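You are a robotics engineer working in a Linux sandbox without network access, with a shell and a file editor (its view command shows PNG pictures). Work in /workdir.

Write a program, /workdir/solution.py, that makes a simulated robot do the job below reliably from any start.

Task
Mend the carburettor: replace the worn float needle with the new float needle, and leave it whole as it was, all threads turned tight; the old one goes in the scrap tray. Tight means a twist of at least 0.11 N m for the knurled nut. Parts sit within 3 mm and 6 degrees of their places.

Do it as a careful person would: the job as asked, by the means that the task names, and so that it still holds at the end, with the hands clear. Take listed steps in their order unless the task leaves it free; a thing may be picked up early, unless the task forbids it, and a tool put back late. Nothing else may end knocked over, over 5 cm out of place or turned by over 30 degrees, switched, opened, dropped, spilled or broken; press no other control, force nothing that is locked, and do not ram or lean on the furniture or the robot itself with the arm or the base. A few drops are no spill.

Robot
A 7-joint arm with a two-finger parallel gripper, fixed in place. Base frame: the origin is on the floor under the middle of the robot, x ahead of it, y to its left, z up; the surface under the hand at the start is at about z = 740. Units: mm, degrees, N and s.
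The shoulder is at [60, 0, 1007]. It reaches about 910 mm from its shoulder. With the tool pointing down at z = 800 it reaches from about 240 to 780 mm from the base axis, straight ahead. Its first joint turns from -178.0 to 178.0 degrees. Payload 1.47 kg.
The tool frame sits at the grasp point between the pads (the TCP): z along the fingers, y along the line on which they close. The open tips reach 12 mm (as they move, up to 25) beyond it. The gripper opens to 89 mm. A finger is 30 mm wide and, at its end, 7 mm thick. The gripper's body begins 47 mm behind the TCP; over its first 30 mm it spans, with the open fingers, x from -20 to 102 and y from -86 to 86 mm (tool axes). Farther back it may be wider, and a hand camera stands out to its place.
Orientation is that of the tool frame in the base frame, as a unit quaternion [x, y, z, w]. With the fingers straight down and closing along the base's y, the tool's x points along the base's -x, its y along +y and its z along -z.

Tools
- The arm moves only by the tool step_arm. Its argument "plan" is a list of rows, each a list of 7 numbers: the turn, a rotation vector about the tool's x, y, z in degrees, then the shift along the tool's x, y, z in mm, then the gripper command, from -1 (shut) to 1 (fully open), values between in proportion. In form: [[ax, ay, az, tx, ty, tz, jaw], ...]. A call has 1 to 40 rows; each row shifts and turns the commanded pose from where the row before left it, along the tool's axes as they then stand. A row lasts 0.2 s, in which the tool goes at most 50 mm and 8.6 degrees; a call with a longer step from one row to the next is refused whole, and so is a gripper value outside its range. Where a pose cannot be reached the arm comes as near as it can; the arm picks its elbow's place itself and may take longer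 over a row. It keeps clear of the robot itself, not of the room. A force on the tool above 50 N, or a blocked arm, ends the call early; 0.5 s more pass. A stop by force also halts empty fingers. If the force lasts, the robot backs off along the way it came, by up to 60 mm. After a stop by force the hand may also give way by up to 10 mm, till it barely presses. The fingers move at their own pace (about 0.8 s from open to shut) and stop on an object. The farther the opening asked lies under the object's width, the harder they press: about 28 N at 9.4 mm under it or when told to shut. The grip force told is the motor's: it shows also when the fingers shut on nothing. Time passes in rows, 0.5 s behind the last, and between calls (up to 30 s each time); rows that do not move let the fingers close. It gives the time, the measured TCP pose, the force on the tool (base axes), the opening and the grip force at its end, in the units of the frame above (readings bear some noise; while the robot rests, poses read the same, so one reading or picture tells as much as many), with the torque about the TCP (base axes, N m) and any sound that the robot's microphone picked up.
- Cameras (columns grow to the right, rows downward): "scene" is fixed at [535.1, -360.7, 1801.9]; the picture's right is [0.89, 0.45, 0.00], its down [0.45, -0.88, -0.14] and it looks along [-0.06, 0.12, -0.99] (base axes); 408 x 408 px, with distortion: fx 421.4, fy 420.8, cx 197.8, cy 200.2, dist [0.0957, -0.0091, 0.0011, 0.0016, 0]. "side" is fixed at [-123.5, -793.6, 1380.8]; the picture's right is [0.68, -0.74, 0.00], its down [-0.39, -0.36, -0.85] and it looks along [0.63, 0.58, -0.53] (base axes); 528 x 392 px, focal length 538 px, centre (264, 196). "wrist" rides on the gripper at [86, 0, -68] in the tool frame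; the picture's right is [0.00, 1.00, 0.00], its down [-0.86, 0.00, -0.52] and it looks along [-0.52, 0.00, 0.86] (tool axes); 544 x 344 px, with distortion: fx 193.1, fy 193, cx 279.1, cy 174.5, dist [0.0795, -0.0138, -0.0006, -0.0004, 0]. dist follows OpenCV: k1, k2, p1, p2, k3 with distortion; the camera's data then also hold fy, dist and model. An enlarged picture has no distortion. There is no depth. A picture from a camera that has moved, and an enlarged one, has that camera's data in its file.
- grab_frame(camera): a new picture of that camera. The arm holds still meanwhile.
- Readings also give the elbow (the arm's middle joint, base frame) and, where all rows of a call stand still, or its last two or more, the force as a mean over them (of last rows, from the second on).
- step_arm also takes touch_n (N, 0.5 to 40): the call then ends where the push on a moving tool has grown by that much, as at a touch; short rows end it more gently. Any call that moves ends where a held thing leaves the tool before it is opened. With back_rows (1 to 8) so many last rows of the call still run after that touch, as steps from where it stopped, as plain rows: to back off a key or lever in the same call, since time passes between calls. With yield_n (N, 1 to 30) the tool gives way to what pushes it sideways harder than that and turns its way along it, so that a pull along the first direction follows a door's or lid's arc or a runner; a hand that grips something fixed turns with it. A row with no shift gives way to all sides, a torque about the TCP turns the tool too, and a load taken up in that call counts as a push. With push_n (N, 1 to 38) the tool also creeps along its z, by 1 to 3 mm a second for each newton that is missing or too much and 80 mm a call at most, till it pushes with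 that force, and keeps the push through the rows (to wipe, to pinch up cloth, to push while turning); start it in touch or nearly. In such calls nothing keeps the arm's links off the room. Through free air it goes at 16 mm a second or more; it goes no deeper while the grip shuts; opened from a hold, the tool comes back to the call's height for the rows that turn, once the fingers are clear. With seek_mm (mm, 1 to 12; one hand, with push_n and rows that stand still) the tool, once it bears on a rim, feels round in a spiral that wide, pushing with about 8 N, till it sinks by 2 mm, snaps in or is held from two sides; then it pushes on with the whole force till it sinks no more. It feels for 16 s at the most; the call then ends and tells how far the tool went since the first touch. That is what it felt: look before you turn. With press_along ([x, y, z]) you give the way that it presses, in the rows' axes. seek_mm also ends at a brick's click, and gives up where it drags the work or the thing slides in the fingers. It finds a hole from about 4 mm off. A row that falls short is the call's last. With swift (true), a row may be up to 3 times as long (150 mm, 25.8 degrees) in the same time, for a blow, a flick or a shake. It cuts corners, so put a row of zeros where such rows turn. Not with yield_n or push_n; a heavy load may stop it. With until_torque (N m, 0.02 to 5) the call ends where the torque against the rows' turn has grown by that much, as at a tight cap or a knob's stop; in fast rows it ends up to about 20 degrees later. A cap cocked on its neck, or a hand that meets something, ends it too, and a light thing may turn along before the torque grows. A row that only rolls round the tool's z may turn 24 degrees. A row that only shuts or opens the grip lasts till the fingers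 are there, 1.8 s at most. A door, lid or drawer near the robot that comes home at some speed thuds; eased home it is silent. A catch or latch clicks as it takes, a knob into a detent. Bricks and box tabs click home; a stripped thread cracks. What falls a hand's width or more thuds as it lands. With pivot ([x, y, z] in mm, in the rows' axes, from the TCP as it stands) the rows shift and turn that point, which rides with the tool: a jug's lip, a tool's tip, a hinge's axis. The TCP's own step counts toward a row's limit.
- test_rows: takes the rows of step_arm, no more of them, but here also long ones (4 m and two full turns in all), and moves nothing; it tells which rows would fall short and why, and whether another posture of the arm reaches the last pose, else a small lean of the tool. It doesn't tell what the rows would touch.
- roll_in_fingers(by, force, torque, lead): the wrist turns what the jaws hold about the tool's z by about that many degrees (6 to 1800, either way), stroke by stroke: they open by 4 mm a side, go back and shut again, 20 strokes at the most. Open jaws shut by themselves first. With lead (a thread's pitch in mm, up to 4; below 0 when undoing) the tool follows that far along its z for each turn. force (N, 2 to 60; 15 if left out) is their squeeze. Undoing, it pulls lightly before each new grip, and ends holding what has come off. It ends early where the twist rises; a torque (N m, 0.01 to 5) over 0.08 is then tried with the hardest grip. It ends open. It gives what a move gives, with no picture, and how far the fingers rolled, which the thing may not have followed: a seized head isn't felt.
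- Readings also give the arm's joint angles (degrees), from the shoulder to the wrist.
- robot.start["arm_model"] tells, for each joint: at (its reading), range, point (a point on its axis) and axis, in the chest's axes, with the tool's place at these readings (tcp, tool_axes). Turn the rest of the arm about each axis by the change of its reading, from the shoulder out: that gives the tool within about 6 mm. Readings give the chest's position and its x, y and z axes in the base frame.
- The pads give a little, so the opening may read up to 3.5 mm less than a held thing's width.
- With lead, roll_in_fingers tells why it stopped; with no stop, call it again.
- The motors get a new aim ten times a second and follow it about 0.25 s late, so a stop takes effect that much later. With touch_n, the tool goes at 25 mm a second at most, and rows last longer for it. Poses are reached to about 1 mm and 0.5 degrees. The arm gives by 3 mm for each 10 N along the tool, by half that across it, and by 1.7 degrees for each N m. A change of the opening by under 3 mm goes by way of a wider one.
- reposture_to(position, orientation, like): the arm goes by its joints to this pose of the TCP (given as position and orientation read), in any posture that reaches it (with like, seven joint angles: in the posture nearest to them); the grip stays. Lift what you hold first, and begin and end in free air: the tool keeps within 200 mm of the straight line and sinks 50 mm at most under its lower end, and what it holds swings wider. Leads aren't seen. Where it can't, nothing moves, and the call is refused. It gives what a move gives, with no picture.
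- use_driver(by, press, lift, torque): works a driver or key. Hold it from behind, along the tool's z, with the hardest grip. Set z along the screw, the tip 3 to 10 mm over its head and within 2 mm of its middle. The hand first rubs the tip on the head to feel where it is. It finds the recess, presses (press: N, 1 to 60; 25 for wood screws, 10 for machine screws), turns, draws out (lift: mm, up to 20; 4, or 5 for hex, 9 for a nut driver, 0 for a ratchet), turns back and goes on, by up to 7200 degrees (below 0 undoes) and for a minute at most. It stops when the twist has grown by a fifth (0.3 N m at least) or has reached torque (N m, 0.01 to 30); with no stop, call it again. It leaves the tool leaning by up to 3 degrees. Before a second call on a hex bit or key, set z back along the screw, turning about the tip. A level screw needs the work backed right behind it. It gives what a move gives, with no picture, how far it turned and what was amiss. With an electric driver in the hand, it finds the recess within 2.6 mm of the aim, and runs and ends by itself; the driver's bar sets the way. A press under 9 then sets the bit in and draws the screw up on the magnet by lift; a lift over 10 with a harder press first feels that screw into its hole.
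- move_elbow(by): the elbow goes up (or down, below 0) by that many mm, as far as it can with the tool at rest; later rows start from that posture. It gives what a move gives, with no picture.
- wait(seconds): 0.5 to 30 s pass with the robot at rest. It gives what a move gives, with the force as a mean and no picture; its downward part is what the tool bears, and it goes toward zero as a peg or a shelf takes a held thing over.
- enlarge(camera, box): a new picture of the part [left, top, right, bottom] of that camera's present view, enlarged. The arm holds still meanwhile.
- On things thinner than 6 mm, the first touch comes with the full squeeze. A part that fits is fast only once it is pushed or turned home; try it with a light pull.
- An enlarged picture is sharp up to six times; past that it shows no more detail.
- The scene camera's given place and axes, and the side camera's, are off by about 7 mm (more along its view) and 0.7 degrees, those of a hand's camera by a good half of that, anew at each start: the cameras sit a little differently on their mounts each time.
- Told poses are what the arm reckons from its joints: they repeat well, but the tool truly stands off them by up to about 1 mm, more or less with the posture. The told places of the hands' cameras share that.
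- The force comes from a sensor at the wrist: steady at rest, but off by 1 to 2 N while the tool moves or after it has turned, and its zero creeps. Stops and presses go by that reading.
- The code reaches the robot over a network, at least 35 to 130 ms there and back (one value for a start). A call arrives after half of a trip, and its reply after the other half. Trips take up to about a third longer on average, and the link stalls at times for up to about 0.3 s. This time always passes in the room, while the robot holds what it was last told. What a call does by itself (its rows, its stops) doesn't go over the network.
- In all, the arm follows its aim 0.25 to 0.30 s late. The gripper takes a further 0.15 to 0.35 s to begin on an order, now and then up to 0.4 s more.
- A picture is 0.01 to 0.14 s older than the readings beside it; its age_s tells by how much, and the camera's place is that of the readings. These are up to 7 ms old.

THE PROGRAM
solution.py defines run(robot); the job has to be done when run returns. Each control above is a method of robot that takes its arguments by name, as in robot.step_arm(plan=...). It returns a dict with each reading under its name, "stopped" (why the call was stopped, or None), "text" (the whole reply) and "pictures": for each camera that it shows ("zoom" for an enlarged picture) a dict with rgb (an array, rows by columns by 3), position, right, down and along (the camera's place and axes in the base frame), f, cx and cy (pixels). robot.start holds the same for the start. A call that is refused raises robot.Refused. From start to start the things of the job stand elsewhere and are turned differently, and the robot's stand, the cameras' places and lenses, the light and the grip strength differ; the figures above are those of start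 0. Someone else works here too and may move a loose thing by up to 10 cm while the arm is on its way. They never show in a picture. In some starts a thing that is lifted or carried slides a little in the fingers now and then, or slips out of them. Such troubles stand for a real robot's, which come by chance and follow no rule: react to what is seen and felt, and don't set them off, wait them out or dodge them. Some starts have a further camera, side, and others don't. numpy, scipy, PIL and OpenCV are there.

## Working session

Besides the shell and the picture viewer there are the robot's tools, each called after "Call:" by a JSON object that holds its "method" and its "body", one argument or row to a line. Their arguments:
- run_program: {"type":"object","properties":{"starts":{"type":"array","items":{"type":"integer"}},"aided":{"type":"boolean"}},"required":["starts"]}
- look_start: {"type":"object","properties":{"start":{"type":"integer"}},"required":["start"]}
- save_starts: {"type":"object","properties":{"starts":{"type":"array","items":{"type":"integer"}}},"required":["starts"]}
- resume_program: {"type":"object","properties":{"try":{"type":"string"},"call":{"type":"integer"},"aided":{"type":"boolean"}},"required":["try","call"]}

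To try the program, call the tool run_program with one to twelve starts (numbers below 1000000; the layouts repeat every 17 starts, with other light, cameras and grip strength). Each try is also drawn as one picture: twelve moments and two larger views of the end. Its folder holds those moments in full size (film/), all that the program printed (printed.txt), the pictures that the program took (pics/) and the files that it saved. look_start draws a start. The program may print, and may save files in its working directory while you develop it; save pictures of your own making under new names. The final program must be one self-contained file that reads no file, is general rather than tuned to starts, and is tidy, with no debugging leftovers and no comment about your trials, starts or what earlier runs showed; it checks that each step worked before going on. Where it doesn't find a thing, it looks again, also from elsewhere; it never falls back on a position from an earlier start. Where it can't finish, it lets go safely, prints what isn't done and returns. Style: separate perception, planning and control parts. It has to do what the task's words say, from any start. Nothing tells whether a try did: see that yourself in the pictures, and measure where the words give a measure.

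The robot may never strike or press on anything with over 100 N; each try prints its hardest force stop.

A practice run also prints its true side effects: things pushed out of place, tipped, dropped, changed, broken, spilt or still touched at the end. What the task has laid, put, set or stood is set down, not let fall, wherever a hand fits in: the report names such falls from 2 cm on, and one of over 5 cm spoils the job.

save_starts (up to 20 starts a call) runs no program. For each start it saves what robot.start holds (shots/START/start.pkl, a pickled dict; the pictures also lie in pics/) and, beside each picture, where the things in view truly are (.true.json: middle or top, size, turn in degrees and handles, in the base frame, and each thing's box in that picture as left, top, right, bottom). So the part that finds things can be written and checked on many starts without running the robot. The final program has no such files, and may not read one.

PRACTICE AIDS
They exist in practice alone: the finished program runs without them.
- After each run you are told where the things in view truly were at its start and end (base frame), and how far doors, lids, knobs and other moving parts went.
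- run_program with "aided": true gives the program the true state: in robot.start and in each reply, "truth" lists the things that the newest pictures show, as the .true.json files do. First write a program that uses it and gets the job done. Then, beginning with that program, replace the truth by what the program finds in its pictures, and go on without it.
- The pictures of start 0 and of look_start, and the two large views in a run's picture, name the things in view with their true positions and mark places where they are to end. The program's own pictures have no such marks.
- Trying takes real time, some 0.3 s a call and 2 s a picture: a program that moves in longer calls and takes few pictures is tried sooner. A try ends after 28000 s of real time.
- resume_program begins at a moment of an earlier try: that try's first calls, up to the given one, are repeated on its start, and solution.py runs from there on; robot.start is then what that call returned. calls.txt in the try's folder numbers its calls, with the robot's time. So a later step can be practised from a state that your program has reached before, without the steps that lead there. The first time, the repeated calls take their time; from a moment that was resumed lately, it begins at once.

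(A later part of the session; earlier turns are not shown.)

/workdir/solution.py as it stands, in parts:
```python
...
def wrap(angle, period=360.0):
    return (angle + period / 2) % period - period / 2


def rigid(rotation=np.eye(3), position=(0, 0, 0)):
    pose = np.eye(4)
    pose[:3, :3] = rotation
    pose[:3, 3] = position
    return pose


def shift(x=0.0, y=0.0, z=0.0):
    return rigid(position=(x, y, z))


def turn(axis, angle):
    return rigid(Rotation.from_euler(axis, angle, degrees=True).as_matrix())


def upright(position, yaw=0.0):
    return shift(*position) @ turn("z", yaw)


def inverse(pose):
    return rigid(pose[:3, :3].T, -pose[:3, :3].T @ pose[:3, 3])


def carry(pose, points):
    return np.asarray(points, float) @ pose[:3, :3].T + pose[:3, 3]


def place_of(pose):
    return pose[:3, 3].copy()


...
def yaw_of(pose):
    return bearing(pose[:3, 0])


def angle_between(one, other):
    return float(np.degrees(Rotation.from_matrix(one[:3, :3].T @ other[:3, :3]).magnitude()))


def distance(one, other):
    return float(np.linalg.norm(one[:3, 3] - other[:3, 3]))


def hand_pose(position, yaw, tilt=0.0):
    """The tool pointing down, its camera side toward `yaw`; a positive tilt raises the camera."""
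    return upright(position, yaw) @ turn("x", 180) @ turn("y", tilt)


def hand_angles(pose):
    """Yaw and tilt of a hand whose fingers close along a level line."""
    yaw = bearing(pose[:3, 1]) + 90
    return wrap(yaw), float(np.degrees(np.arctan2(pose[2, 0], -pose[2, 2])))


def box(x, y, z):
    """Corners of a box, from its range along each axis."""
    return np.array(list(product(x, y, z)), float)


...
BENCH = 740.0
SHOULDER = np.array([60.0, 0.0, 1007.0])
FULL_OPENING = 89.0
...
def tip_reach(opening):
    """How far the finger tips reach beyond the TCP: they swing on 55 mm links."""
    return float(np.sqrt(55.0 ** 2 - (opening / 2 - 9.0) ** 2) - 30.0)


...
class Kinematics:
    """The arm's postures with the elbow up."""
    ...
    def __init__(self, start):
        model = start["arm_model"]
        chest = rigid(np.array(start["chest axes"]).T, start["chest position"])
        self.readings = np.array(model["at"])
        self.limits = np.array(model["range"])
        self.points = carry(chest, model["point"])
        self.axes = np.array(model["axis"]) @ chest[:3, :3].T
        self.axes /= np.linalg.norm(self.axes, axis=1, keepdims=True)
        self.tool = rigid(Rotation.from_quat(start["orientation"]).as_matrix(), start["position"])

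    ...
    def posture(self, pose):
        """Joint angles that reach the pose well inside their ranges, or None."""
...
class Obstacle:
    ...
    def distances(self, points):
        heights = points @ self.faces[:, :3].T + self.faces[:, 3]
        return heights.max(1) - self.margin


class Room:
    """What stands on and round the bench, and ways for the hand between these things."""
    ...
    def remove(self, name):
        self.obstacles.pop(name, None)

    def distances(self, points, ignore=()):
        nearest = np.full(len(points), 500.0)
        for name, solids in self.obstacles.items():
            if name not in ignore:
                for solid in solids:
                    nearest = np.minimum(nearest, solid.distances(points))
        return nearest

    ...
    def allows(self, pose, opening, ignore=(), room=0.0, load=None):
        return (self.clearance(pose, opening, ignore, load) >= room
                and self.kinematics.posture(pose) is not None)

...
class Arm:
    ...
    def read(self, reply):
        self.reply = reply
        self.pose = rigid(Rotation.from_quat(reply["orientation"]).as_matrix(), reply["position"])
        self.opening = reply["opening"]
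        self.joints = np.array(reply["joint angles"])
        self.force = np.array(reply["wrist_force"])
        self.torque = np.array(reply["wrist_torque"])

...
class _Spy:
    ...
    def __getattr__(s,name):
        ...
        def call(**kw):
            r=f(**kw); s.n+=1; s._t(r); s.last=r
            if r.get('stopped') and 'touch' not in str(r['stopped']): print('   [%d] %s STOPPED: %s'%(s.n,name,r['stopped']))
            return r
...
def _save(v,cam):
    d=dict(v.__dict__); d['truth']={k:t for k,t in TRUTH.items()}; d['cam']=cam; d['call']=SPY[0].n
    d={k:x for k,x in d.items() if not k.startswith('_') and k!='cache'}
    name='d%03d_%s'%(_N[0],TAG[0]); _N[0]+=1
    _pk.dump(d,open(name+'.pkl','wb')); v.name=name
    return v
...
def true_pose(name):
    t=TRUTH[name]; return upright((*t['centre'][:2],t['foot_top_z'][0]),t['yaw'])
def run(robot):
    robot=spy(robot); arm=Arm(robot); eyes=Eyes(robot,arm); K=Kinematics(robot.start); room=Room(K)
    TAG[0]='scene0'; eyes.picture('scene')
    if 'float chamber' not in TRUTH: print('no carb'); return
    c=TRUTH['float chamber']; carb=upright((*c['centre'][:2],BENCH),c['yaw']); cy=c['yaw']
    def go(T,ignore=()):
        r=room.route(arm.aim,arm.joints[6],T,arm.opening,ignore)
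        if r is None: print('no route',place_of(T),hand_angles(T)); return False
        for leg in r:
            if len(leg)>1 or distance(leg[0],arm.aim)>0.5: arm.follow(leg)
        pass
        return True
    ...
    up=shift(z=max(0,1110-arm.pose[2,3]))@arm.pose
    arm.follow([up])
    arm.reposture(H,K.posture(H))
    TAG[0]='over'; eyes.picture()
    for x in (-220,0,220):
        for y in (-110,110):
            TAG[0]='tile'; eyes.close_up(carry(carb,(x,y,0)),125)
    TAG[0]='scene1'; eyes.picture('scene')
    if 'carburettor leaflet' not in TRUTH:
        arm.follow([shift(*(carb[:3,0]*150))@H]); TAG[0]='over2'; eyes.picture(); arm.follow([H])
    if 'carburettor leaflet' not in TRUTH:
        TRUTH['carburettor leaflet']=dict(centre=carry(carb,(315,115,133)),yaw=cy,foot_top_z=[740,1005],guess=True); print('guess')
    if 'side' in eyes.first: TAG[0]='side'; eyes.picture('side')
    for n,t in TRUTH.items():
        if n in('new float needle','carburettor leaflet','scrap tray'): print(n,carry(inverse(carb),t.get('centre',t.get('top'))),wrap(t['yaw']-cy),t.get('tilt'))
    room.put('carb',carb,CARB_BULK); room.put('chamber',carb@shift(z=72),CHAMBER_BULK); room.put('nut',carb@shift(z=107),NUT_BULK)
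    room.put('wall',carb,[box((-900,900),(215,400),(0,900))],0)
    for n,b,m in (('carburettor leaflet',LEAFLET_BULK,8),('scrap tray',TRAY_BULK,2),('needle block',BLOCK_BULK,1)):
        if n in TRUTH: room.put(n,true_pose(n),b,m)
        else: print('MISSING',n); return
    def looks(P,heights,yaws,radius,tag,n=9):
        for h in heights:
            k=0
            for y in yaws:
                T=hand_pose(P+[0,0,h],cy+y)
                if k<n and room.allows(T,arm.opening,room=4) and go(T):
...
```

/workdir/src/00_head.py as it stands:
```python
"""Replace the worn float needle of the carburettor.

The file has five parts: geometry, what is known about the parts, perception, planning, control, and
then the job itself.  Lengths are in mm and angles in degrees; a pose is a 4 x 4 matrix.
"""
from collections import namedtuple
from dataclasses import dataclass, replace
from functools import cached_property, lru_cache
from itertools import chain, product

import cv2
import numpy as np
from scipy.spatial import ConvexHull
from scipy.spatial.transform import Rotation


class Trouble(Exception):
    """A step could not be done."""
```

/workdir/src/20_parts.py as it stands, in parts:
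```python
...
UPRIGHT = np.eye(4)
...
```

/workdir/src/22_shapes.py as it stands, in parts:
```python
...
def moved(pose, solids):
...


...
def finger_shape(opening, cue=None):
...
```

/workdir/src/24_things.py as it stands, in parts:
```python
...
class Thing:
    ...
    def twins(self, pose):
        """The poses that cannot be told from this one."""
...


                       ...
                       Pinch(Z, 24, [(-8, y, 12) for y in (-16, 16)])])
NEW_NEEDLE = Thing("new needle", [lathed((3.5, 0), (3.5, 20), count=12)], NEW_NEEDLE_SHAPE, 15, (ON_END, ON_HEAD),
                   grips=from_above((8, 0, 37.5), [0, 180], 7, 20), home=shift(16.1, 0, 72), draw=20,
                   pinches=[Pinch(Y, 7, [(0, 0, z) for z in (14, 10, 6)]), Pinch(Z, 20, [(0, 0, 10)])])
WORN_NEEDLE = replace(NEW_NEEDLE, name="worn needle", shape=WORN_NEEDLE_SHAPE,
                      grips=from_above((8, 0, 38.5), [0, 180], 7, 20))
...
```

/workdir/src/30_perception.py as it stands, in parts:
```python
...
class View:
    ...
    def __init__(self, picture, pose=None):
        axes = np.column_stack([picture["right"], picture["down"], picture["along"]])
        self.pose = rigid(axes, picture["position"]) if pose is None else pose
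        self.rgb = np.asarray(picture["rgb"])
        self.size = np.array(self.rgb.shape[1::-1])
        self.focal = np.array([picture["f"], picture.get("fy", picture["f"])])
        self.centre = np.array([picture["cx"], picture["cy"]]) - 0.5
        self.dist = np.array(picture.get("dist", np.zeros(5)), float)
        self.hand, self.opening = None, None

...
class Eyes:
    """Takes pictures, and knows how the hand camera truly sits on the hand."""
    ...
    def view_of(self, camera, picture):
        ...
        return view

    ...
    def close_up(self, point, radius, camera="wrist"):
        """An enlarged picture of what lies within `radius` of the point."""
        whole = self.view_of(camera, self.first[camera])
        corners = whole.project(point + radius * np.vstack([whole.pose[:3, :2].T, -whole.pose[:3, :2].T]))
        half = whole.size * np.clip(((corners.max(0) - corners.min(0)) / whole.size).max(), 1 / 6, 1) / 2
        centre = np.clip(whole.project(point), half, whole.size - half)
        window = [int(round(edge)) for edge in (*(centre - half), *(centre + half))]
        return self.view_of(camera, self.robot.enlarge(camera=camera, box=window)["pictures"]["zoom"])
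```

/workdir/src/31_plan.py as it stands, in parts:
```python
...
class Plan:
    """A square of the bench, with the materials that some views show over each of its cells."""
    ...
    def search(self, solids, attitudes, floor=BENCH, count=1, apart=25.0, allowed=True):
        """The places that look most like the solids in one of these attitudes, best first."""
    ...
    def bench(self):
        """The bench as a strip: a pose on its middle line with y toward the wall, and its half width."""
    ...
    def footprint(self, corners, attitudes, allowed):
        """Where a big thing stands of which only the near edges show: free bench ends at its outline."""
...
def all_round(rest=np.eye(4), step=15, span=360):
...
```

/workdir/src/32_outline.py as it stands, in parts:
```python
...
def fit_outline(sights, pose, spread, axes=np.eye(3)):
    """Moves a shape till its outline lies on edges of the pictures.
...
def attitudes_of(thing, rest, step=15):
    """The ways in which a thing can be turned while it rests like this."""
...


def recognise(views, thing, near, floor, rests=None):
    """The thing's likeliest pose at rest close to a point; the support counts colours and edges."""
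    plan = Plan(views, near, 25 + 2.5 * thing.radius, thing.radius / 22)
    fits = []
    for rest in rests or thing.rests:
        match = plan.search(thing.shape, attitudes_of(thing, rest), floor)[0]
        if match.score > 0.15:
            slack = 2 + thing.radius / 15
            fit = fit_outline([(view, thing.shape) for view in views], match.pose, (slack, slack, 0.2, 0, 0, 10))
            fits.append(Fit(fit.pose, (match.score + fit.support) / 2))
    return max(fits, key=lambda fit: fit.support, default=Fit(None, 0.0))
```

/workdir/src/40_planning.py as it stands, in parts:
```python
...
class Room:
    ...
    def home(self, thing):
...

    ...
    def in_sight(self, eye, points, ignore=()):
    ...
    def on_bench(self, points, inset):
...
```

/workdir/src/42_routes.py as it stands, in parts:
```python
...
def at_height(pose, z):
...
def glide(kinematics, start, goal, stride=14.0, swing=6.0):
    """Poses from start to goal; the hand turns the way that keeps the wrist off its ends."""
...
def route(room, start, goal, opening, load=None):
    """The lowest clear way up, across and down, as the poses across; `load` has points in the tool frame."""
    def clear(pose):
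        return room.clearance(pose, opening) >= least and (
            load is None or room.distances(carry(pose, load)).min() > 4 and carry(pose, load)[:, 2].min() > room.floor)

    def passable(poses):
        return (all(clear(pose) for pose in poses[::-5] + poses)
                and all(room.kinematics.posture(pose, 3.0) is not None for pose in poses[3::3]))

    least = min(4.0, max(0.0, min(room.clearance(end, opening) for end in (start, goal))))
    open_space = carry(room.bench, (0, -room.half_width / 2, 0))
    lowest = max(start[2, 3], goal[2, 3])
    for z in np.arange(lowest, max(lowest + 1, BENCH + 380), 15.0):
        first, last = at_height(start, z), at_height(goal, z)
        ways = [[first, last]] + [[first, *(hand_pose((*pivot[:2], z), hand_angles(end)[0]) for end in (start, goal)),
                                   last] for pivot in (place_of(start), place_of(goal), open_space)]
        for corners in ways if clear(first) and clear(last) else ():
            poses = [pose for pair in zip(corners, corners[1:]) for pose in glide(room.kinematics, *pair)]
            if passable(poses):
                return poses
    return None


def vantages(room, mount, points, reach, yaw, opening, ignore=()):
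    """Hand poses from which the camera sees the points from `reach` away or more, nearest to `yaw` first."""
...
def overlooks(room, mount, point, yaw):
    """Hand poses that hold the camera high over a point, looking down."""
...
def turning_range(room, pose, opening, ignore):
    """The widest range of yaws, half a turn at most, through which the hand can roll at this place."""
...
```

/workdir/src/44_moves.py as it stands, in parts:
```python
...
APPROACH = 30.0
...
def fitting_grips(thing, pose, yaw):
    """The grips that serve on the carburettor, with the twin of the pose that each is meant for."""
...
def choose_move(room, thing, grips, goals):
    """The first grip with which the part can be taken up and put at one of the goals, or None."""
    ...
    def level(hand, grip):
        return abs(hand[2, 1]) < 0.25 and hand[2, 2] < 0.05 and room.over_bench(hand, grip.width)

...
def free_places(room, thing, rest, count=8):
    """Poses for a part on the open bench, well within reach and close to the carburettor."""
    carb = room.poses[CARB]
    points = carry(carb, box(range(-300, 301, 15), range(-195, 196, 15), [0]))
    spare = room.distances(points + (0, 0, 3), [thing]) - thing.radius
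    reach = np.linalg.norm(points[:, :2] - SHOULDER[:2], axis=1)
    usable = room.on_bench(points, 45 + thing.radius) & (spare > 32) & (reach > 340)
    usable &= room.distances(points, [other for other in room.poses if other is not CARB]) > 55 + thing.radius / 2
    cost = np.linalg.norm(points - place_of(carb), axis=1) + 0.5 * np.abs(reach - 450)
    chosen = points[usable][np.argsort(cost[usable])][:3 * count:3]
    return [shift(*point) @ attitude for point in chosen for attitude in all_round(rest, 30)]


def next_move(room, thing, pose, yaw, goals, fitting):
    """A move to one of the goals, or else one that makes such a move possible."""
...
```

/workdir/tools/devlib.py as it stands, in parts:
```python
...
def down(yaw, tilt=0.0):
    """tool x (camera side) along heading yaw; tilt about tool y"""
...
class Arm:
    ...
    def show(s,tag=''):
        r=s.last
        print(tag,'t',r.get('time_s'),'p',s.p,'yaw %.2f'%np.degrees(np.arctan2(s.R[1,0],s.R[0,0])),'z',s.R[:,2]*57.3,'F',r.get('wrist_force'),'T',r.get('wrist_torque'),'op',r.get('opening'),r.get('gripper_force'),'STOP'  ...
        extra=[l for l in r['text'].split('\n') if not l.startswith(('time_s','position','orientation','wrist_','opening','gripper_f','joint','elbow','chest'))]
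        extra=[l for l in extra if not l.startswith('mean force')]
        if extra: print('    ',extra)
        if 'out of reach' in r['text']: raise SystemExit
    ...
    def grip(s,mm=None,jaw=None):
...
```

```bash
cd /workdir && python3 - <<'EOF'
p='/workdir/src/00_head.py'
s=open(p).read()
s=s.replace('''    """A step could not be done."""
''','''    """A step could not be done."""


class Mishap(Trouble):
    """Something went wrong that a fresh look and another try may mend."""
''')
open(p,'w').write(s)
p='/workdir/src/42_routes.py'
s=open(p).read()
s=s.replace('as the poses across;','as its corners;').replace('''            poses = [pose for pair in zip(corners, corners[1:]) for pose in glide(room.kinematics, *pair)]
            if passable(poses):
                return poses
''','''            if passable([pose for pair in zip(corners, corners[1:]) for pose in glide(room.kinematics, *pair)]):
                return [start, *corners, goal]
''')
open(p,'w').write(s)
p='/workdir/src/44_moves.py'
s=open(p).read()
s=s.replace("abs(hand[2, 1]) < 0.25 and hand[2, 2] < 0.05 and","abs(hand[2, 1]) < 0.25 and -42 < hand_angles(hand)[1] < 95 and")
s=s.replace("cost = np.linalg.norm(points - place_of(carb), axis=1) + 0.5 * np.abs(reach - 450)","cost = np.linalg.norm(points - carry(carb, (-30, -70, 0)), axis=1) + 0.3 * np.abs(reach - 450)")
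s=s.replace("points = carry(carb, box(range(-300, 301, 15), range(-195, 196, 15), [0]))","points = carry(at_height(carb, room.floor), box(range(-300, 301, 15), range(-195, 196, 15), [0]))")
open(p,'w').write(s)
p='/workdir/src/30_perception.py'
s=open(p).read()
s=s.replace('''        return self.view_of(camera, self.robot.enlarge(camera=camera, box=window)["pictures"]["zoom"])
''','''        return self.view_of(camera, self.robot.enlarge(camera=camera, box=window)["pictures"]["zoom"])

    def calibrate(self):
        """Finds the hand camera's true place on the hand from its pictures of the fingers."""
        sights = []
        for opening in (8, 40, 70):
            self.arm.set_opening(opening)
            view = self.close_up(carry(self.arm.pose, (5, 0, 12)), max(22, 0.36 * opening + 12))
            view.hand = None
            sights.append((view, moved(inverse(self.mount), finger_shape(self.arm.opening, DARK))))
        camera = sights[0][0].pose
        fit = fit_outline(sights, camera, (12, 12, 16, 0, 0, 0), camera[:3, :3])
        fit = fit_outline(sights, fit.pose, (1, 1, 1, 0.1, 0.1, 0.1), camera[:3, :3])
        if fit.support < 0.4:
            raise Mishap("the fingers do not show clearly")
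        self.mount = self.mount @ inverse(fit.pose) @ camera
''')
open(p,'w').write(s)
p='/workdir/src/32_outline.py'
s=open(p).read()
s=s.replace('''def recognise(views, thing, near, floor, rests=None):
    """The thing's likeliest pose at rest close to a point; the support counts colours and edges."""
    plan = Plan(views, near, 25 + 2.5 * thing.radius, thing.radius / 22)
    fits = []
    for rest in rests or thing.rests:
        match = plan.search(thing.shape, attitudes_of(thing, rest), floor)[0]
''','''def recognise(views, thing, near, floor, free=lambda points: True):
    """The thing's likeliest pose at rest close to a point; the support counts colours and edges."""
    plan = Plan(views, near, 25 + 2 * thing.radius, thing.radius / 22)
    allowed, fits = free(plan.points(floor + 2)), []
    for rest in thing.rests:
        match = plan.search(thing.shape, attitudes_of(thing, rest), floor, allowed=allowed)[0]
''')
s+='\n\n'
open(p,'w').write(s)
EOF
cat > src/50_control.py <<'EOF'
# ======================================================================================================
# Control
# ======================================================================================================

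class Arm:
    """Moves the tool through poses of the base frame and keeps the last readings."""
    GIVE = 0.3      # mm for each N along the tool

    def __init__(self, robot):
        self.robot = robot
        self.jaw = 1.0
        self.read(robot.start)
        self.aim = self.pose

    def read(self, reply):
        self.reply = reply
        self.pose = rigid(Rotation.from_quat(reply["orientation"]).as_matrix(), reply["position"])
        self.opening = reply["opening"]
        self.joints = np.array(reply["joint angles"])
        self.force = np.array(reply["wrist_force"])
        self.torque = np.array(reply["wrist_torque"])

    @property
    def yaw(self):
        return hand_angles(self.pose)[0]

    def follow(self, poses, stride=40.0, swing=8.0, **stops):
        """Goes through the poses; tells why it stopped on the way, or None."""
        rows, last = [], self.aim
        for pose in poses:
            step = inverse(last) @ pose
            twist = Rotation.from_matrix(step[:3, :3]).as_rotvec(degrees=True)
            count = int(np.ceil(max(distance(last, pose) / stride, np.linalg.norm(twist) / swing, 1)))
            for done in range(count):
                along = Rotation.from_rotvec(-twist * done / count, degrees=True).apply(step[:3, 3] / count)
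                rows.append([*map(float, twist / count), *map(float, along), self.jaw])
            last = pose
        for first in range(0, len(rows), 40):
            self.read(self.robot.step_arm(plan=rows[first:first + 40], **stops))
            if self.reply["stopped"]:
                self.aim = self.pose
                return self.reply["stopped"]
        self.settle_aim(last)
        return None

    def settle_aim(self, goal):
        """Keeps the reckoned aim from drifting away from the readings."""
        error = inverse(goal) @ self.pose
        share = 1.0 if distance(goal, self.pose) > 2 or angle_between(goal, self.pose) > 1.5 else 0.3
        twist = Rotation.from_matrix(error[:3, :3]).as_rotvec()
        self.aim = goal @ rigid(Rotation.from_rotvec(share * twist).as_matrix(), share * error[:3, 3])

    def go(self, *poses, **options):
        """Goes through the poses, where nothing is expected to be in the way."""
        reason = self.follow(poses, **options)
        if reason:
            raise Mishap(f"the arm stopped: {reason}")

    def feel(self, goal, force=3.0, stride=1.5):
        """Creeps to the goal; tells whether it touched something before it got there."""
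        return self.follow([goal], stride, touch_n=force) is not None

    def line_up(self, goal):
        """Brings the readings onto the goal as closely as the joints allow."""
        self.go(goal)
        for _ in range(2):
            if distance(self.pose, goal) > 0.35:
                self.aim = self.pose
                self.go(goal)

    def set_opening(self, opening):
        self.jaw = float(np.clip(2 * opening / FULL_OPENING - 1, -1, 1))
        self.read(self.robot.step_arm(plan=[[0, 0, 0, 0, 0, 0, self.jaw]]))

    def reposture(self, pose, joints):
        self.read(self.robot.reposture_to(position=pose[:3, 3].tolist(), like=joints.tolist(),
                                          orientation=Rotation.from_matrix(pose[:3, :3]).as_quat().tolist()))
        self.aim = self.pose

    def raise_elbow(self):
        self.read(self.robot.move_elbow(by=100))


class Pilot:
    """Takes the hand from place to place, clear of the things in the room."""

    def __init__(self, arm, room):
        self.arm, self.room = arm, room

    def travel(self, goals, load=None):
        """Goes to the first of the goals to which there is a clear way."""
        for goal in islice(goals, 6):
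            corners = route(self.room, self.arm.aim, goal, self.arm.opening, load)
            if corners:
                legs = [glide(self.room.kinematics, start, end, 30.0, 7.5)[1:] + [end, end]
                        for start, end in zip(corners, corners[1:])
                        if distance(start, end) + angle_between(start, end) > 0.1]
                self.arm.go(*chain(*legs), goal)
                return goal
        raise Mishap("there is no clear way for the hand")


EOF
sed -i 's/^from itertools import chain, product/from itertools import chain, islice, product/' src/00_head.py
cat > src/52_scout.py <<'EOF'
class Scout:
    """Moves the hand camera about to find things, and notes them in the room."""

    def __init__(self, arm, eyes, room, pilot):
        self.arm, self.eyes, self.room, self.pilot = arm, eyes, room, pilot

    # ---- The first survey ----

    def survey(self):
        """Finds the bench and everything that stands on it."""
        for guess in self.carburettor_guesses():
            for hand in islice(overlooks(self.room, self.eyes.mount, place_of(guess), yaw_of(guess) + 90), 1):
                self.swing_to(hand)
                if self.note_furniture():
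                    self.eyes.calibrate()
                    self.note_furniture()
                    self.room.put(NEW_NEEDLE, self.spot(NEW_NEEDLE, 1)[0].pose, 8)
                    self.feel_floor()
                    self.measure_carburettor()
                    return
        raise Trouble("the carburettor is nowhere to be seen")

    def carburettor_guesses(self):
        """Its likeliest places in the first pictures, then places all round the robot."""
        matches = []
        for camera, picture in self.eyes.first.items():
            plan = Plan([self.eyes.view_of(camera, picture)], SHOULDER, 750, 5)
            matches += plan.search(CARB.shape, all_round())
        yield from (match.pose for match in sorted(matches, key=lambda match: -match.score))
        for azimuth in (0, 50, -50, 100, -100, 145, -145):
            yield upright((*SHOULDER[:2], BENCH), azimuth) @ upright((470, 0, 0), -90)

    def swing_to(self, hand):
        """Goes to a high pose by a way that passes over anything on the bench."""
        height = BENCH + 380
        self.arm.go(at_height(self.arm.aim, max(height, self.arm.aim[2, 3])))
        high = at_height(hand, max(height, hand[2, 3]))
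        self.arm.reposture(high, self.room.kinematics.posture(hand))
        self.arm.go(hand)

    def note_furniture(self):
        """Notes what the camera sees from high up; tells whether the carburettor is among it."""
        room, view = self.room, self.eyes.picture()
        plan = Plan([view], place_of(view.pose), 600, 4)
        carb = plan.search(CARB.shape, all_round(step=10))[0]
        if carb.score < 0.3:
            return False
        room.bench, room.half_width = plan.bench()
        room.bench = room.bench @ shift(x=carry(inverse(room.bench), place_of(carb.pose))[0])
        room.put(WALL, room.bench @ shift(y=room.half_width), 10)
        leaflet = plan.footprint(LEAFLET.corners, all_round(step=3, span=180), room.on_bench(plan.points(BENCH), 60))
        if leaflet.score > 0.2:
            room.put(LEAFLET, leaflet.pose, 6)
        self.note_carburettor(self.sharpen(CARB, carb.pose), 3)
        for thing in (TRAY, BLOCK):
            match = plan.search(thing.shape, attitudes_of(thing, UPRIGHT))[0]
            if match.score > 0.35:
                room.put(thing, self.sharpen(thing, match.pose), 3)
        return True

    def sharpen(self, thing, pose):
        view = self.eyes.close_up(carry(pose, thing.middle), thing.radius + 20)
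        return fit_outline([(view, thing.shape)], pose, (9, 9, 0, 0, 0, 10)).pose

    def note_carburettor(self, pose, margin):
        self.room.put(CARB, pose, margin)
        for part in (CHAMBER, NUT):
            self.room.put(part, self.room.home(part), margin)

    def feel_floor(self):
        """Touches the bench, to know its height in the arm's own reckoning."""
        self.arm.set_opening(20)
        reach = tip_reach(20) - 0.7
        places = (hand_pose(carry(place, (0, 0, reach + 6)), yaw_of(self.room.bench) + 90)
                  for place in free_places(self.room, NUT, UPRIGHT)[::12])
        hand = self.pilot.travel(hand for hand in places if self.room.allows(hand, 20, caution=2.5))
        if not self.arm.feel(shift(z=-10) @ hand, 2.0, 1.0):
            raise Trouble("the bench is not where it was seen")
        self.room.floor = self.arm.pose[2, 3] - reach
        self.arm.go(shift(z=20) @ hand)

    def measure_carburettor(self):
        pose = at_height(self.room.poses[CARB], self.room.floor)
        top = carry(self.room.home(CHAMBER), box((-35, 35), (-29, 29), [35]))
        views = [self.look(top, 70, yaw_of(pose) + yaw, [CARB, CHAMBER, NUT]) for yaw in (0, 90, 180)]
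        fit = fit_outline([(view, CARB.shape) for view in views], pose, (5, 5, 0.5, 0, 0, 4))
        if fit.support < 0.35:
            raise Trouble("the carburettor does not look as it should")
        self.note_carburettor(fit.pose, 1)

    # ---- Finding a loose part ----

    def look(self, points, radius, yaw, ignore):
        """A close picture of the points, from the free side that is nearest to a yaw."""
        self.pilot.travel(vantages(self.room, self.eyes.mount, points, 165, yaw, self.arm.opening, ignore))
        return self.eyes.close_up(points.mean(0), radius)

    def spot(self, thing, count):
        """The likeliest places of a part, as the camera sees them from high up."""
        room, eye = self.room, place_of(self.arm.pose @ self.eyes.mount)
        below = at_height(shift(*eye) @ turn("z", self.arm.yaw), room.floor)
        tiles = [self.eyes.close_up(point, 125) for point in carry(below, box((-105, 105), (-170, 170), [0]))]
        plan = Plan(tiles, eye, 340, max(1.1, thing.radius / 12))
        points = plan.points(room.floor + 6)
        allowed = room.on_bench(points, 8) & room.in_sight(eye, points, [thing])
        attitudes = [attitude for rest in thing.rests for attitude in attitudes_of(thing, rest, 30)]
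        return plan.search(thing.shape, attitudes, room.floor, count, 2 * thing.radius, allowed)

    def inspect(self, thing, pose):
        """Looks closely at a place from two sides; gives the part's pose if it is there, else None."""
        room, middle = self.room, carry(pose, thing.middle)
        floor = carry(pose, thing.corners)[:, 2].min()
        floor = room.floor if floor < room.floor + 2.5 else floor
        points = middle + 0.3 * thing.radius * box((-1, 1), (-1, 1), [0]) + (0, 0, 3)
        views = [self.look(points, thing.radius + 18, self.arm.yaw, [thing])]
        fit = recognise(views, thing, middle, floor, lambda points: room.distances(points, [thing]) > -1)
        return fit.pose if fit.support > 0.5 else None

    def locate(self, thing):
        """Where a part is now: first where it was last, then all over the bench."""
        room = self.room
        pose = self.inspect(thing, room.poses[thing]) if thing in room.poses else None
        for point in ((0, -20), (150, -60), (-200, 0), (-40, 110), (60, -130), (-380, 0)):
            if pose is not None:
                break
            room.remove(thing)
            carb = room.poses[CARB]
            self.pilot.travel(overlooks(room, self.eyes.mount, carry(carb, (*point, 0)), yaw_of(carb) + 90))
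            for match in self.spot(thing, 3):
                if pose is None and match.score > 0.3:
                    room.put(thing, match.pose, 8)
                    pose = self.inspect(thing, match.pose)
        if pose is None:
            raise Trouble(f"the {thing.name} is nowhere to be seen")
        room.put(thing, pose)
        return pose


EOF
cat > src/54_handler.py <<'EOF'
class Handler:
    """Takes parts up and puts them down."""

    def __init__(self, arm, eyes, room, pilot):
        self.arm, self.eyes, self.room, self.pilot = arm, eyes, room, pilot

    def squeeze(self, thing, width):
        self.arm.set_opening(max(width - 12, 0))
        if abs(self.arm.opening - width + 1) > 3.5:
            raise Mishap(f"the fingers have not closed on the {thing.name}")

    def take(self, thing, source, grip):
        """Grips the part and draws it clear of its place."""
        arm, hand = self.arm, source @ grip.frame
        arm.set_opening(grip.gap)
        self.pilot.travel([hand @ shift(z=-APPROACH)])
        arm.line_up(hand @ shift(z=-APPROACH))
        if arm.feel(hand, stride=3.0) and distance(arm.pose, hand) > 2:
            raise Mishap(f"the fingers met something on their way to the {thing.name}")
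        self.squeeze(thing, grip.width)
        self.room.remove(thing)
        fitted = distance(source, self.room.home(thing)) < 5
        arm.go(arm.aim @ shift(z=-thing.draw if fitted else -15), stride=10.0)

    def held_pose(self, thing, grip):
        """The held part's pose in the tool frame, as the camera sees it."""
        hand = self.arm.pose
        expected = hand @ inverse(grip.frame)
        view = self.eyes.close_up(carry(expected, thing.middle), thing.radius + 10)
        fit = fit_outline([(view, thing.shape)], expected, (2, 0.3, 2, 0.3, 3, 0.3), hand[:3, :3])
        return inverse(hand) @ fit.pose

    def put(self, thing, goal, grip):
        """Carries the held part to its goal, sets it down by touch and lets go."""
        arm = self.arm
        fitted = distance(goal, self.room.home(thing)) < 5
        rise = thing.draw if fitted else 15
        self.pilot.travel([shift(z=rise) @ goal @ grip.frame], carry(inverse(grip.frame), thing.corners))
        self.held_pose(thing, grip)
        hand = goal @ grip.frame
        arm.line_up(shift(z=rise) @ hand)
        arm.feel(shift(z=6) @ hand, stride=3.0) or arm.feel(shift(z=-3) @ hand, stride=1.0)
        self.short = arm.pose[2, 3] - hand[2, 3]
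        if thing is NUT and fitted:
            return
        arm.go(shift(z=0.5) @ arm.pose)
        self.release(grip)
        self.room.put(thing, goal)

    def release(self, grip):
        self.arm.set_opening(grip.gap)
        self.arm.go(self.arm.aim @ shift(z=-APPROACH), stride=10.0)

    def carry_out(self, thing, move):
        self.take(thing, move.source, move.grip)
        self.put(thing, move.goal, move.grip)


class Wrench:
    """Turns the nut on its stud, stroke by stroke."""
    PITCH = 1.0

    def __init__(self, arm, room, pilot, handler):
        self.arm, self.room, self.pilot, self.handler = arm, room, pilot, handler
        self.grip = NUT.grips[0]
        self.seat = place_of(room.home(NUT) @ self.grip.frame)
        self.low, self.high = turning_range(room, room.home(NUT) @ self.grip.frame, self.grip.gap, [NUT])

    def hand(self, yaw, rise):
        return hand_pose(self.seat + (0, 0, rise), yaw)

    def roll(self, start, end, rise, **stops):
        poses = [self.hand(yaw, rise) for yaw in np.linspace(start, end, 3)[1:]]
        return self.arm.follow(poses, **stops)

    def undo(self):
        """Unscrews the nut and ends holding it just over the stud."""
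        arm, rise = self.arm, 0.0
        arm.set_opening(self.grip.gap)
        self.pilot.travel([self.hand(self.low, APPROACH)])
        arm.line_up(self.hand(self.low, APPROACH))
        if arm.feel(self.hand(self.low, 0), stride=3.0):
            raise Mishap("the fingers met something on their way to the nut")
        while rise < 12:
            self.handler.squeeze(NUT, self.grip.width)
            self.roll(self.low, self.high, rise)
            rise += self.PITCH * (self.high - self.low) / 360
            if not arm.feel(self.hand(self.high, rise + 4), 4.0, 1.0):
                self.room.remove(NUT)
                arm.go(self.hand(self.high, NUT.draw + 4), stride=10.0)
                return
            arm.go(self.hand(self.high, rise))
            arm.set_opening(self.grip.gap)
            self.roll(self.high, self.low, rise)
        raise Trouble("the nut does not come off")

    def do_up(self):
        arm = self.arm
        rise = arm.pose[2, 3] - self.seat[2]
        for _ in range(17):
            self.roll(self.high, self.low, rise - 0.7)
            rise = max(0.0, rise - self.PITCH * (self.high - self.low) / 360)
            arm.set_opening(self.grip.gap)
            self.roll(self.low, self.high, rise)
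            self.handler.squeeze(NUT, self.grip.width)
        self.handler.release(self.grip)


EOF
cat > src/60_job.py <<'EOF'
# ======================================================================================================
# The job
# ======================================================================================================

class Job:
    def __init__(self, robot):
        self.arm = Arm(robot)
        self.eyes = Eyes(robot, self.arm)
        self.room = Room(Kinematics(robot.start))
        self.pilot = Pilot(self.arm, self.room)
        self.scout = Scout(self.arm, self.eyes, self.room, self.pilot)
        self.handler = Handler(self.arm, self.eyes, self.room, self.pilot)

    def ready_new_needle(self):
        room = self.room
        for _ in range(8):
            pose = self.scout.locate(NEW_NEEDLE)
            grips = fitting_grips(NEW_NEEDLE, pose, self.arm.yaw)
            if pose[2, 3] < room.floor + 30 and choose_move(room, NEW_NEEDLE, grips, free_places(room, NEW_NEEDLE, UPRIGHT)):
                return
            self.handler.carry_out(NEW_NEEDLE, next_move(room, NEW_NEEDLE, pose, self.arm.yaw, [], True))

    def park(self, thing):
        room = self.room
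        grips = fitting_grips(thing, room.home(thing), self.arm.yaw)
        self.handler.carry_out(thing, choose_move(room, thing, grips, free_places(room, thing, UPRIGHT)))

    def fit(self, thing):
        room = self.room
        pose = self.scout.locate(thing)
        self.handler.carry_out(thing, next_move(room, thing, pose, self.arm.yaw, thing.twins(room.home(thing))[:2 if thing is CHAMBER else 1], True))
        self.scout.look(carry(room.home(thing), thing.middle)[None], thing.radius + 10, self.arm.yaw, [thing, CARB])

    def do(self):
        room, arm = self.room, self.arm
        self.scout.survey()
        self.ready_new_needle()
        wrench = Wrench(arm, room, self.pilot, self.handler)
        wrench.undo()
        places = [p for p in free_places(room, NUT, UPRIGHT) if room.allows(p @ wrench.grip.frame, 34, caution=2.5)]
        self.handler.put(NUT, min(places[:12], key=lambda p: abs(wrap(yaw_of(p) - arm.yaw))), wrench.grip)
        self.park(CHAMBER)
        self.park(FLOAT)
        tray = room.poses[TRAY]
        places = [tray @ shift(x, 0, 4) @ attitude for x in (0, -15, 15) for attitude in all_round(step=30)]
        grips = [(room.home(WORN_NEEDLE), grip) for grip in WORN_NEEDLE.grips]
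        self.handler.carry_out(WORN_NEEDLE, choose_move(room, WORN_NEEDLE, grips, places))
        self.scout.look(carry(room.poses[WORN_NEEDLE], WORN_NEEDLE.middle)[None], 40, arm.yaw, [WORN_NEEDLE])
        for part in (NEW_NEEDLE, FLOAT, CHAMBER):
            self.fit(part)
        pose = self.scout.locate(NUT)
        self.handler.carry_out(NUT, next_move(room, NUT, pose, arm.yaw, [upright(place_of(room.home(NUT)), wrench.high)], True))
        wrench.do_up()
        arm.go(shift(z=80) @ arm.aim)


def run(robot):
    Job(robot).do()
EOF
cat > tools/hook.py <<'EOF'


# ---------------- dev hook
import pickle as _pk, time as _time, sys as _sys, traceback as _tb
np.set_printoptions(precision=1,suppress=True,linewidth=200)
TRUTH={}; TAG=[None]; _N=[0]; JOB=[None]; VERB=[1]
class _Spy:
    def __init__(s,r): s._r=r; s.start=r.start; s.Refused=r.Refused; s.n=0; s._t(r.start); s.last=r.start; s.log=open('log.txt','w')
    def _t(s,r):
        for t in r.get('truth',[]): TRUTH[t['name']]=dict(t,at=s.n)
    def __getattr__(s,name):
        f=getattr(s._r,name)
        def call(**kw):
            r=f(**kw); s.n+=1; s._t(r)
            fr=_sys._getframe(1); st=[]
            while fr and len(st)<4: st.append(fr.f_code.co_name); fr=fr.f_back
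            if 'position' in r:
                s.last=r; R=Rotation.from_quat(r['orientation']).as_matrix()
                s.log.write('%d t%.0f %s %s n%d %s p%s a%s F%s T%s op%.1f g%.0f j%s %s\n'%(s.n,r['time_s'],name,'<'.join(st),len(kw.get('plan',[])),{k:v for k,v in kw.items() if k not in('plan','position','orientation','like')},np.array(r['position']),np.array(hand_angles(rigid(R))),np.array(r['wrist_force']),np.round(r['wrist_torque'],2).tolist(),r['opening'],r['gripper_force'],np.array(r['joint angles'])[[2,6]],r.get('stopped') or '')); s.log.flush()
            if r.get('stopped') and 'touch' not in str(r['stopped']) and 'torque' not in str(r['stopped']): say('%s STOPPED: %s'%(name,r['stopped']))
            if 'sound' in r.get('text','').lower() or r.get('sound'): say('SOUND',r.get('sound') or r['text'][-200:])
            return r
        return call
def say(*a): print('[%d t%.0f]'%(SPY[0].n,SPY[0].last.get('time_s',0)),*a); SPY[0].log.write('   # '+' '.join(map(str,a))+'\n')
def _save(v,cam):
    d=dict(v.__dict__); d['truth']={k:t for k,t in TRUTH.items()}; d['cam']=cam; d['call']=SPY[0].n
    if JOB[0]: d['poses']={k.name:p for k,p in JOB[0].room.poses.items()}; d['floor']=JOB[0].room.floor
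    fr=_sys._getframe(2); tag=fr.f_code.co_name
    while tag in('look','<listcomp>','<genexpr>'): fr=fr.f_back; tag=fr.f_code.co_name
    th=fr.f_locals.get('thing'); tag+='_'+th.name.replace(' ','') if th else ''
    name='d%03d_%s'%(_N[0],TAG[0] or tag); _N[0]+=1
    _pk.dump(d,open(name+'.pkl','wb')); v.name=name
    return v
SPY=[None]
_p,_c=Eyes.picture,Eyes.close_up
Eyes.picture=lambda s,camera='wrist':_save(_p(s,camera),camera)
Eyes.close_up=lambda s,point,radius,camera='wrist':_save(_c(s,point,radius,camera),camera)
def spy(robot):
    SPY[0]=_Spy(robot); return SPY[0]
def true_pose(name):
    t=TRUTH[name]; return upright((*t['centre'][:2],t['foot_top_z'][0]),t['yaw'])
_TN={'nut':'knurled nut','chamber':'float chamber','float':'float','new needle':'new float needle','worn needle':'worn float needle','scrap tray':'scrap tray','needle block':'needle block','leaflet':'carburettor leaflet'}
def rel(p):
    r=JOB[0].room; C=r.poses.get(CARB,np.eye(4)); q=inverse(C)@p
    return '%s y%.0f up%.2f'%(q[:3,3],yaw_of(q),q[2,2])
def terr(thing,pose):
    t=TRUTH.get(_TN.get(thing.name))
    if not t or pose is None or t['at']<SPY[0].n-1 or 'centre' not in t: return ''
    return 'err %s'%(carry(pose,thing.middle)-t['centre'])
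def _wrap(owner,name,post):
    f=getattr(owner,name) if not isinstance(owner,dict) else owner[name]
    def g(*a,**k):
        t0=_time.process_time()
        try: r=f(*a,**k)
        except Trouble as e:
            if not getattr(e,'said',0): say('RAISE in',name,repr(e)); e.said=1
            raise
        m=post(r,*a,**k)
        if m: say(name,m)
        return r
    if isinstance(owner,dict): owner[name]=g
    else: setattr(owner,name,g)
exec(open('/workdir/tools/hook2.py').read()) if False else None
EOF
sed -i '$d' tools/hook.py
cat > tools/hook2.py <<'EOF'
_G=globals(); _last=[None]
def _fo(r,*a,**k): _last[0]=r
_wrap(_G,'fit_outline',_fo)
_wrap(Eyes,'calibrate',lambda r,s:'%.2f %s'%(_last[0].support,place_of(s.mount)))
_wrap(Scout,'feel_floor',lambda r,s:'%.2f'%s.room.floor)
_wrap(Scout,'measure_carburettor',lambda r,s:'%.2f %s z%.1f'%(_last[0].support,terr(CHAMBER,s.room.poses[CHAMBER]),s.room.poses[CARB][2,3]))
_wrap(Scout,'spot',lambda r,s,t,c:t.name+' '+' | '.join('%.2f %s'%(m.score,rel(m.pose)) for m in r))
_wrap(_G,'recognise',lambda r,v,t,*a,**k:'%s %.2f %s %s'%(t.name,r.support,rel(r.pose) if r.pose is not None else '',terr(t,r.pose)))
def _ha(p): q=inverse(JOB[0].room.poses[CARB])@p; return 'yaw %.0f tilt %.0f'%hand_angles(q)
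_wrap(Handler,'take',lambda r,s,t,src,g:'%s %s op %.1f'%(t.name,_ha(src@g.frame),s.arm.opening))
def _hp(r,s,t,g):
    d=r@g.frame; e=carry(r,t.middle)-carry(inverse(g.frame),t.middle)
    return '%s %.2f shift %s rot %s %s'%(t.name,_last[0].support,e,Rotation.from_matrix(d[:3,:3]).as_rotvec(degrees=True),terr(t,s.arm.pose@r))
_wrap(Handler,'held_pose',_hp)
_wrap(Handler,'put',lambda r,s,t,goal,g:'%s %s %s short %.1f'%(t.name,rel(goal),_ha(goal@g.frame),s.short))
_wrap(Wrench,'undo',lambda r,s:'done')
_run=run
def run(robot):
    robot=spy(robot); _i=Job.__init__
    def init(s,r): _i(s,r); JOB[0]=s
    Job.__init__=init
    t0=_time.process_time()
    try: _run(robot)
    except Exception: say(_tb.format_exc()[-900:])
    say('END cpu %.0f'%(_time.process_time()-t0))
EOF
cat > tools/dev.sh <<'EOF'
#!/bin/bash
# solution.py = src + hooks (+ optional extra file)
cd /workdir; cat src/*.py tools/hook.py tools/hook2.py $1 > solution.py; python3 -m py_compile solution.py
EOF
chmod +x tools/dev.sh; tools/dev.sh; python3 -c "import solution"
```

```text
(no output)
```

Call:
{"method": "run_program", "body": {
  "starts": [2,3],
  "aided": true
}}

```text
start 2: the program ran to its end; ended at 95 s after 58 calls; force stops 0; side effects: carb needle is still touched; picture: runs/017_start2/film.png
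truly, at the start (base frame, mm): new float needle middle [459.0, 144.0, 743.0], turned 106.0 degrees; float chamber middle [455.0, -85.0, 829.0], turned -90.0 degrees; knurled nut middle [455.0, -85.0, 854.0], turned -90.0 degrees; carb scrap top [425.0, -285.0, 744.0], turned -90.0 degrees; scrap tray middle [425.0, -285.0, 752.0], turned -90.0 degrees; carburettor leaflet middle [597.0, -386.0, 873.0], turned -91.0 degrees
truly, at the end (base frame, mm): new float needle middle [425.0, 67.0, 743.0], turned 90.0 degrees; float chamber middle [455.0, -85.0, 829.0], turned -90.0 degrees; knurled nut middle [455.0, -85.0, 854.0], turned -90.0 degrees; carb scrap top [425.0, -285.0, 744.0], turned -90.0 degrees; needle block middle [505.0, 85.0, 750.0], turned -90.0 degrees; scrap tray middle [425.0, -285.0, 752.0], turned -90.0 degrees
[13 t18] calibrate 0.73 [ 87.8   2.8 -71.3]
[21 t18] spot new needle 0.61 [-218.5   -1.2    0. ] y90 up1.00
[24 t37] step_arm STOPPED: stopped in row 9: the force on the tool changed by as much as was asked; the commanded pose now lies on the row's line, as far along as the tool got
[25 t38] feel_floor 740.81
[31 t51] measure_carburettor 0.57 err [0.1 0.8 0.1] z739.6
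[33 t55] recognise new needle 0.67 [-231.6   13.3    4.7] y-74 up0.00 err [-0.8  0.6  1.3]
[39 t68] take new needle yaw 106 tilt -0 op 6.8
[41 t71] held_pose new needle 0.82 shift [-0.6 -0.   1.5] rot [ 0.   1.5 -0. ] err [-1.5  0.3 -0.9]
[46 t77] step_arm STOPPED: stopped in row 8: the force on the tool changed by as much as was asked; the commanded pose now lies on the row's line, as far along as the tool got
[49 t81] put new needle [-150.   -20.     4.7] y-90 up0.00 yaw 90 tilt 0 short -0.2
[51 t83] recognise new needle 0.73 [-149.9  -20.4    4.7] y-90 up0.00 err [0.4 0.6 1.3]
[58 t95] RAISE in take Mishap('the fingers have not closed on the new needle')
[58 t95] , in run
    Job(robot).do()
    ~~~~~~~~~~~~~^^
  File "solution.py", line 1316, in do
    self.ready_new_needle()
    ~~~~~~~~~~~~~~~~~~~~~^^
  File "solution.py", line 1300, in ready_new_needle
    self.handler.carry_out(NEW_NEEDLE, next_move(room, NEW_NEEDLE, pose, self.arm.yaw, [], True))
    ~~~~~~~~~~~~~~~~~~~~~~^^^^^^^^^^^^^^^^^^^^^^^^^^^^^^^^^^^^^^^^^^^^^^^^^^^^^^^^^^^^^^^^^^^^^^^
  File "solution.py", line 1226, in carry_out
    self.take(thing, move.source, move.grip)
    ~~~~~~~~~^^^^^^^^^^^^^^^^^^^^^^^^^^^^^^^
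  File "solution.py", line 1391, in g
    try: r=f(*a,**k)
           ~^^^^^^^^
  File "solution.py", line 1191, in take
    self.squeeze(thing, grip.width)
    ~~~~~~~~~~~~^^^^^^^^^^^^^^^^^^^
  File "solution.py", line 1181, in squeeze
    raise Mishap(f"the fingers have not closed on the {thing.name}")
<run_path>.Mishap: the fingers have not closed on the new needle

[58 t95] END cpu 19

start 3: the program ran to its end; ended at 477 s after 243 calls; force stops 0; side effects: none; picture: runs/017_start3/film.png
truly, at the start (base frame, mm): new float needle middle [472.0, 432.0, 750.0], turned -162.0 degrees; float chamber middle [523.0, 191.0, 829.0], turned -45.0 degrees; knurled nut middle [523.0, 191.0, 854.0], turned -45.0 degrees; carb scrap top [578.0, 289.0, 744.0], turned 62.0 degrees; needle block middle [438.0, 346.0, 750.0], turned -45.0 degrees; scrap tray middle [578.0, 289.0, 752.0], turned 62.0 degrees
truly, at the end (base frame, mm): new float needle middle [535.0, 180.0, 822.0], turned -147.0 degrees; twin float middle [524.0, 190.0, 824.0], turned -45.0 degrees; float chamber middle [523.0, 191.0, 829.0], turned -45.0 degrees; knurled nut middle [416.0, 131.0, 747.0], turned 130.0 degrees; worn float needle middle [577.0, 289.0, 754.0], turned -87.0 degrees; carb scrap top [578.0, 289.0, 744.0], turned 62.0 degrees; scrap tray middle [578.0, 289.0, 752.0], turned 62.0 degrees; needle block middle [438.0, 346.0, 750.0], turned -45.0 degrees; carburettor leaflet middle [804.0, -32.0, 873.0], turned -62.0 degrees
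manded pose now lies on the row's line, as far along as the tool got
[179 t375] put worn needle [-31.2 107.    3.8] y-42 up1.00 yaw -42 tilt 0 short 0.5
[183 t380] recognise new needle 0.66 [-206.6  133.8    0.7] y45 up1.00 err [-0.3 -0.2  0.9]
[189 t390] take new needle yaw -15 tilt 0 op 6.8
[191 t397] held_pose new needle 0.16 shift [-1.  0. -1.] rot [ 0.   0.6 -0. ] err [-0.4  1.3  1.2]
[196 t404] step_arm STOPPED: stopped in row 7: the force on the tool changed by as much as was asked; the commanded pose now lies on the row's line, as far along as the tool got
[199 t407] put new needle [16.1  0.  72. ] y0 up1.00 yaw 0 tilt 0 short 0.4
[203 t413] recognise float 0.63 [ 134.2 -104.7    0.6] y-15 up1.00 
[211 t426] take float yaw -15 tilt 0 op 45.1
[213 t429] held_pose float 0.56 shift [-0.3  0.1  1.4] rot [0.  0.2 0. ] 
[218 t438] step_arm STOPPED: stopped in row 10: the force on the tool changed by as much as was asked; the commanded pose now lies on the row's line, as far along as the tool got
[221 t442] put float [ 0.  0. 72.] y0 up1.00 yaw 0 tilt 0 short 0.4
[225 t448] recognise chamber 0.65 [-164.5  -74.8    0.2] y165 up1.00 err [ 0.  -0.6  1. ]
[233 t460] take chamber yaw -15 tilt 0 op 58.0
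[235 t464] held_pose chamber 0.49 shift [-0.5 -0.   0.9] rot [-0.   0.7 -0. ] err [-0.6  0.4 -0.4]
[240 t473] step_arm STOPPED: stopped in row 10: the force on the tool changed by as much as was asked; the commanded pose now lies on the row's line, as far along as the tool got
[243 t476] put chamber [ 0.  0. 72.] y0 up1.00 yaw 0 tilt 0 short 0.7
[243 t476]  "solution.py", line 1422, in run
    try: _run(robot)
         ~~~~^^^^^^^
  File "solution.py", line 1337, in run
    Job(robot).do()
    ~~~~~~~~~~~~~^^
  File "solution.py", line 1329, in do
    self.fit(part)
    ~~~~~~~~^^^^^^
  File "solution.py", line 1311, in fit
    self.scout.look(carry(room.home(thing), thing.middle)[None], thing.radius + 10, self.arm.yaw, [thing, CARB])
    ~~~~~~~~~~~~~~~^^^^^^^^^^^^^^^^^^^^^^^^^^^^^^^^^^^^^^^^^^^^^^^^^^^^^^^^^^^^^^^^^^^^^^^^^^^^^^^^^^^^^^^^^^^^^
  File "solution.py", line 1128, in look
    self.pilot.travel(vantages(self.room, self.eyes.mount, points, 165, yaw, self.arm.opening, ignore))
    ~~~~~~~~~~~~~~~~~^^^^^^^^^^^^^^^^^^^^^^^^^^^^^^^^^^^^^^^^^^^^^^^^^^^^^^^^^^^^^^^^^^^^^^^^^^^^^^^^^^
  File "solution.py", line 1031, in travel
    raise Mishap("there is no clear way for the hand")
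<run_path>.Mishap: there is no clear way for the hand

[243 t476] END cpu 21
```

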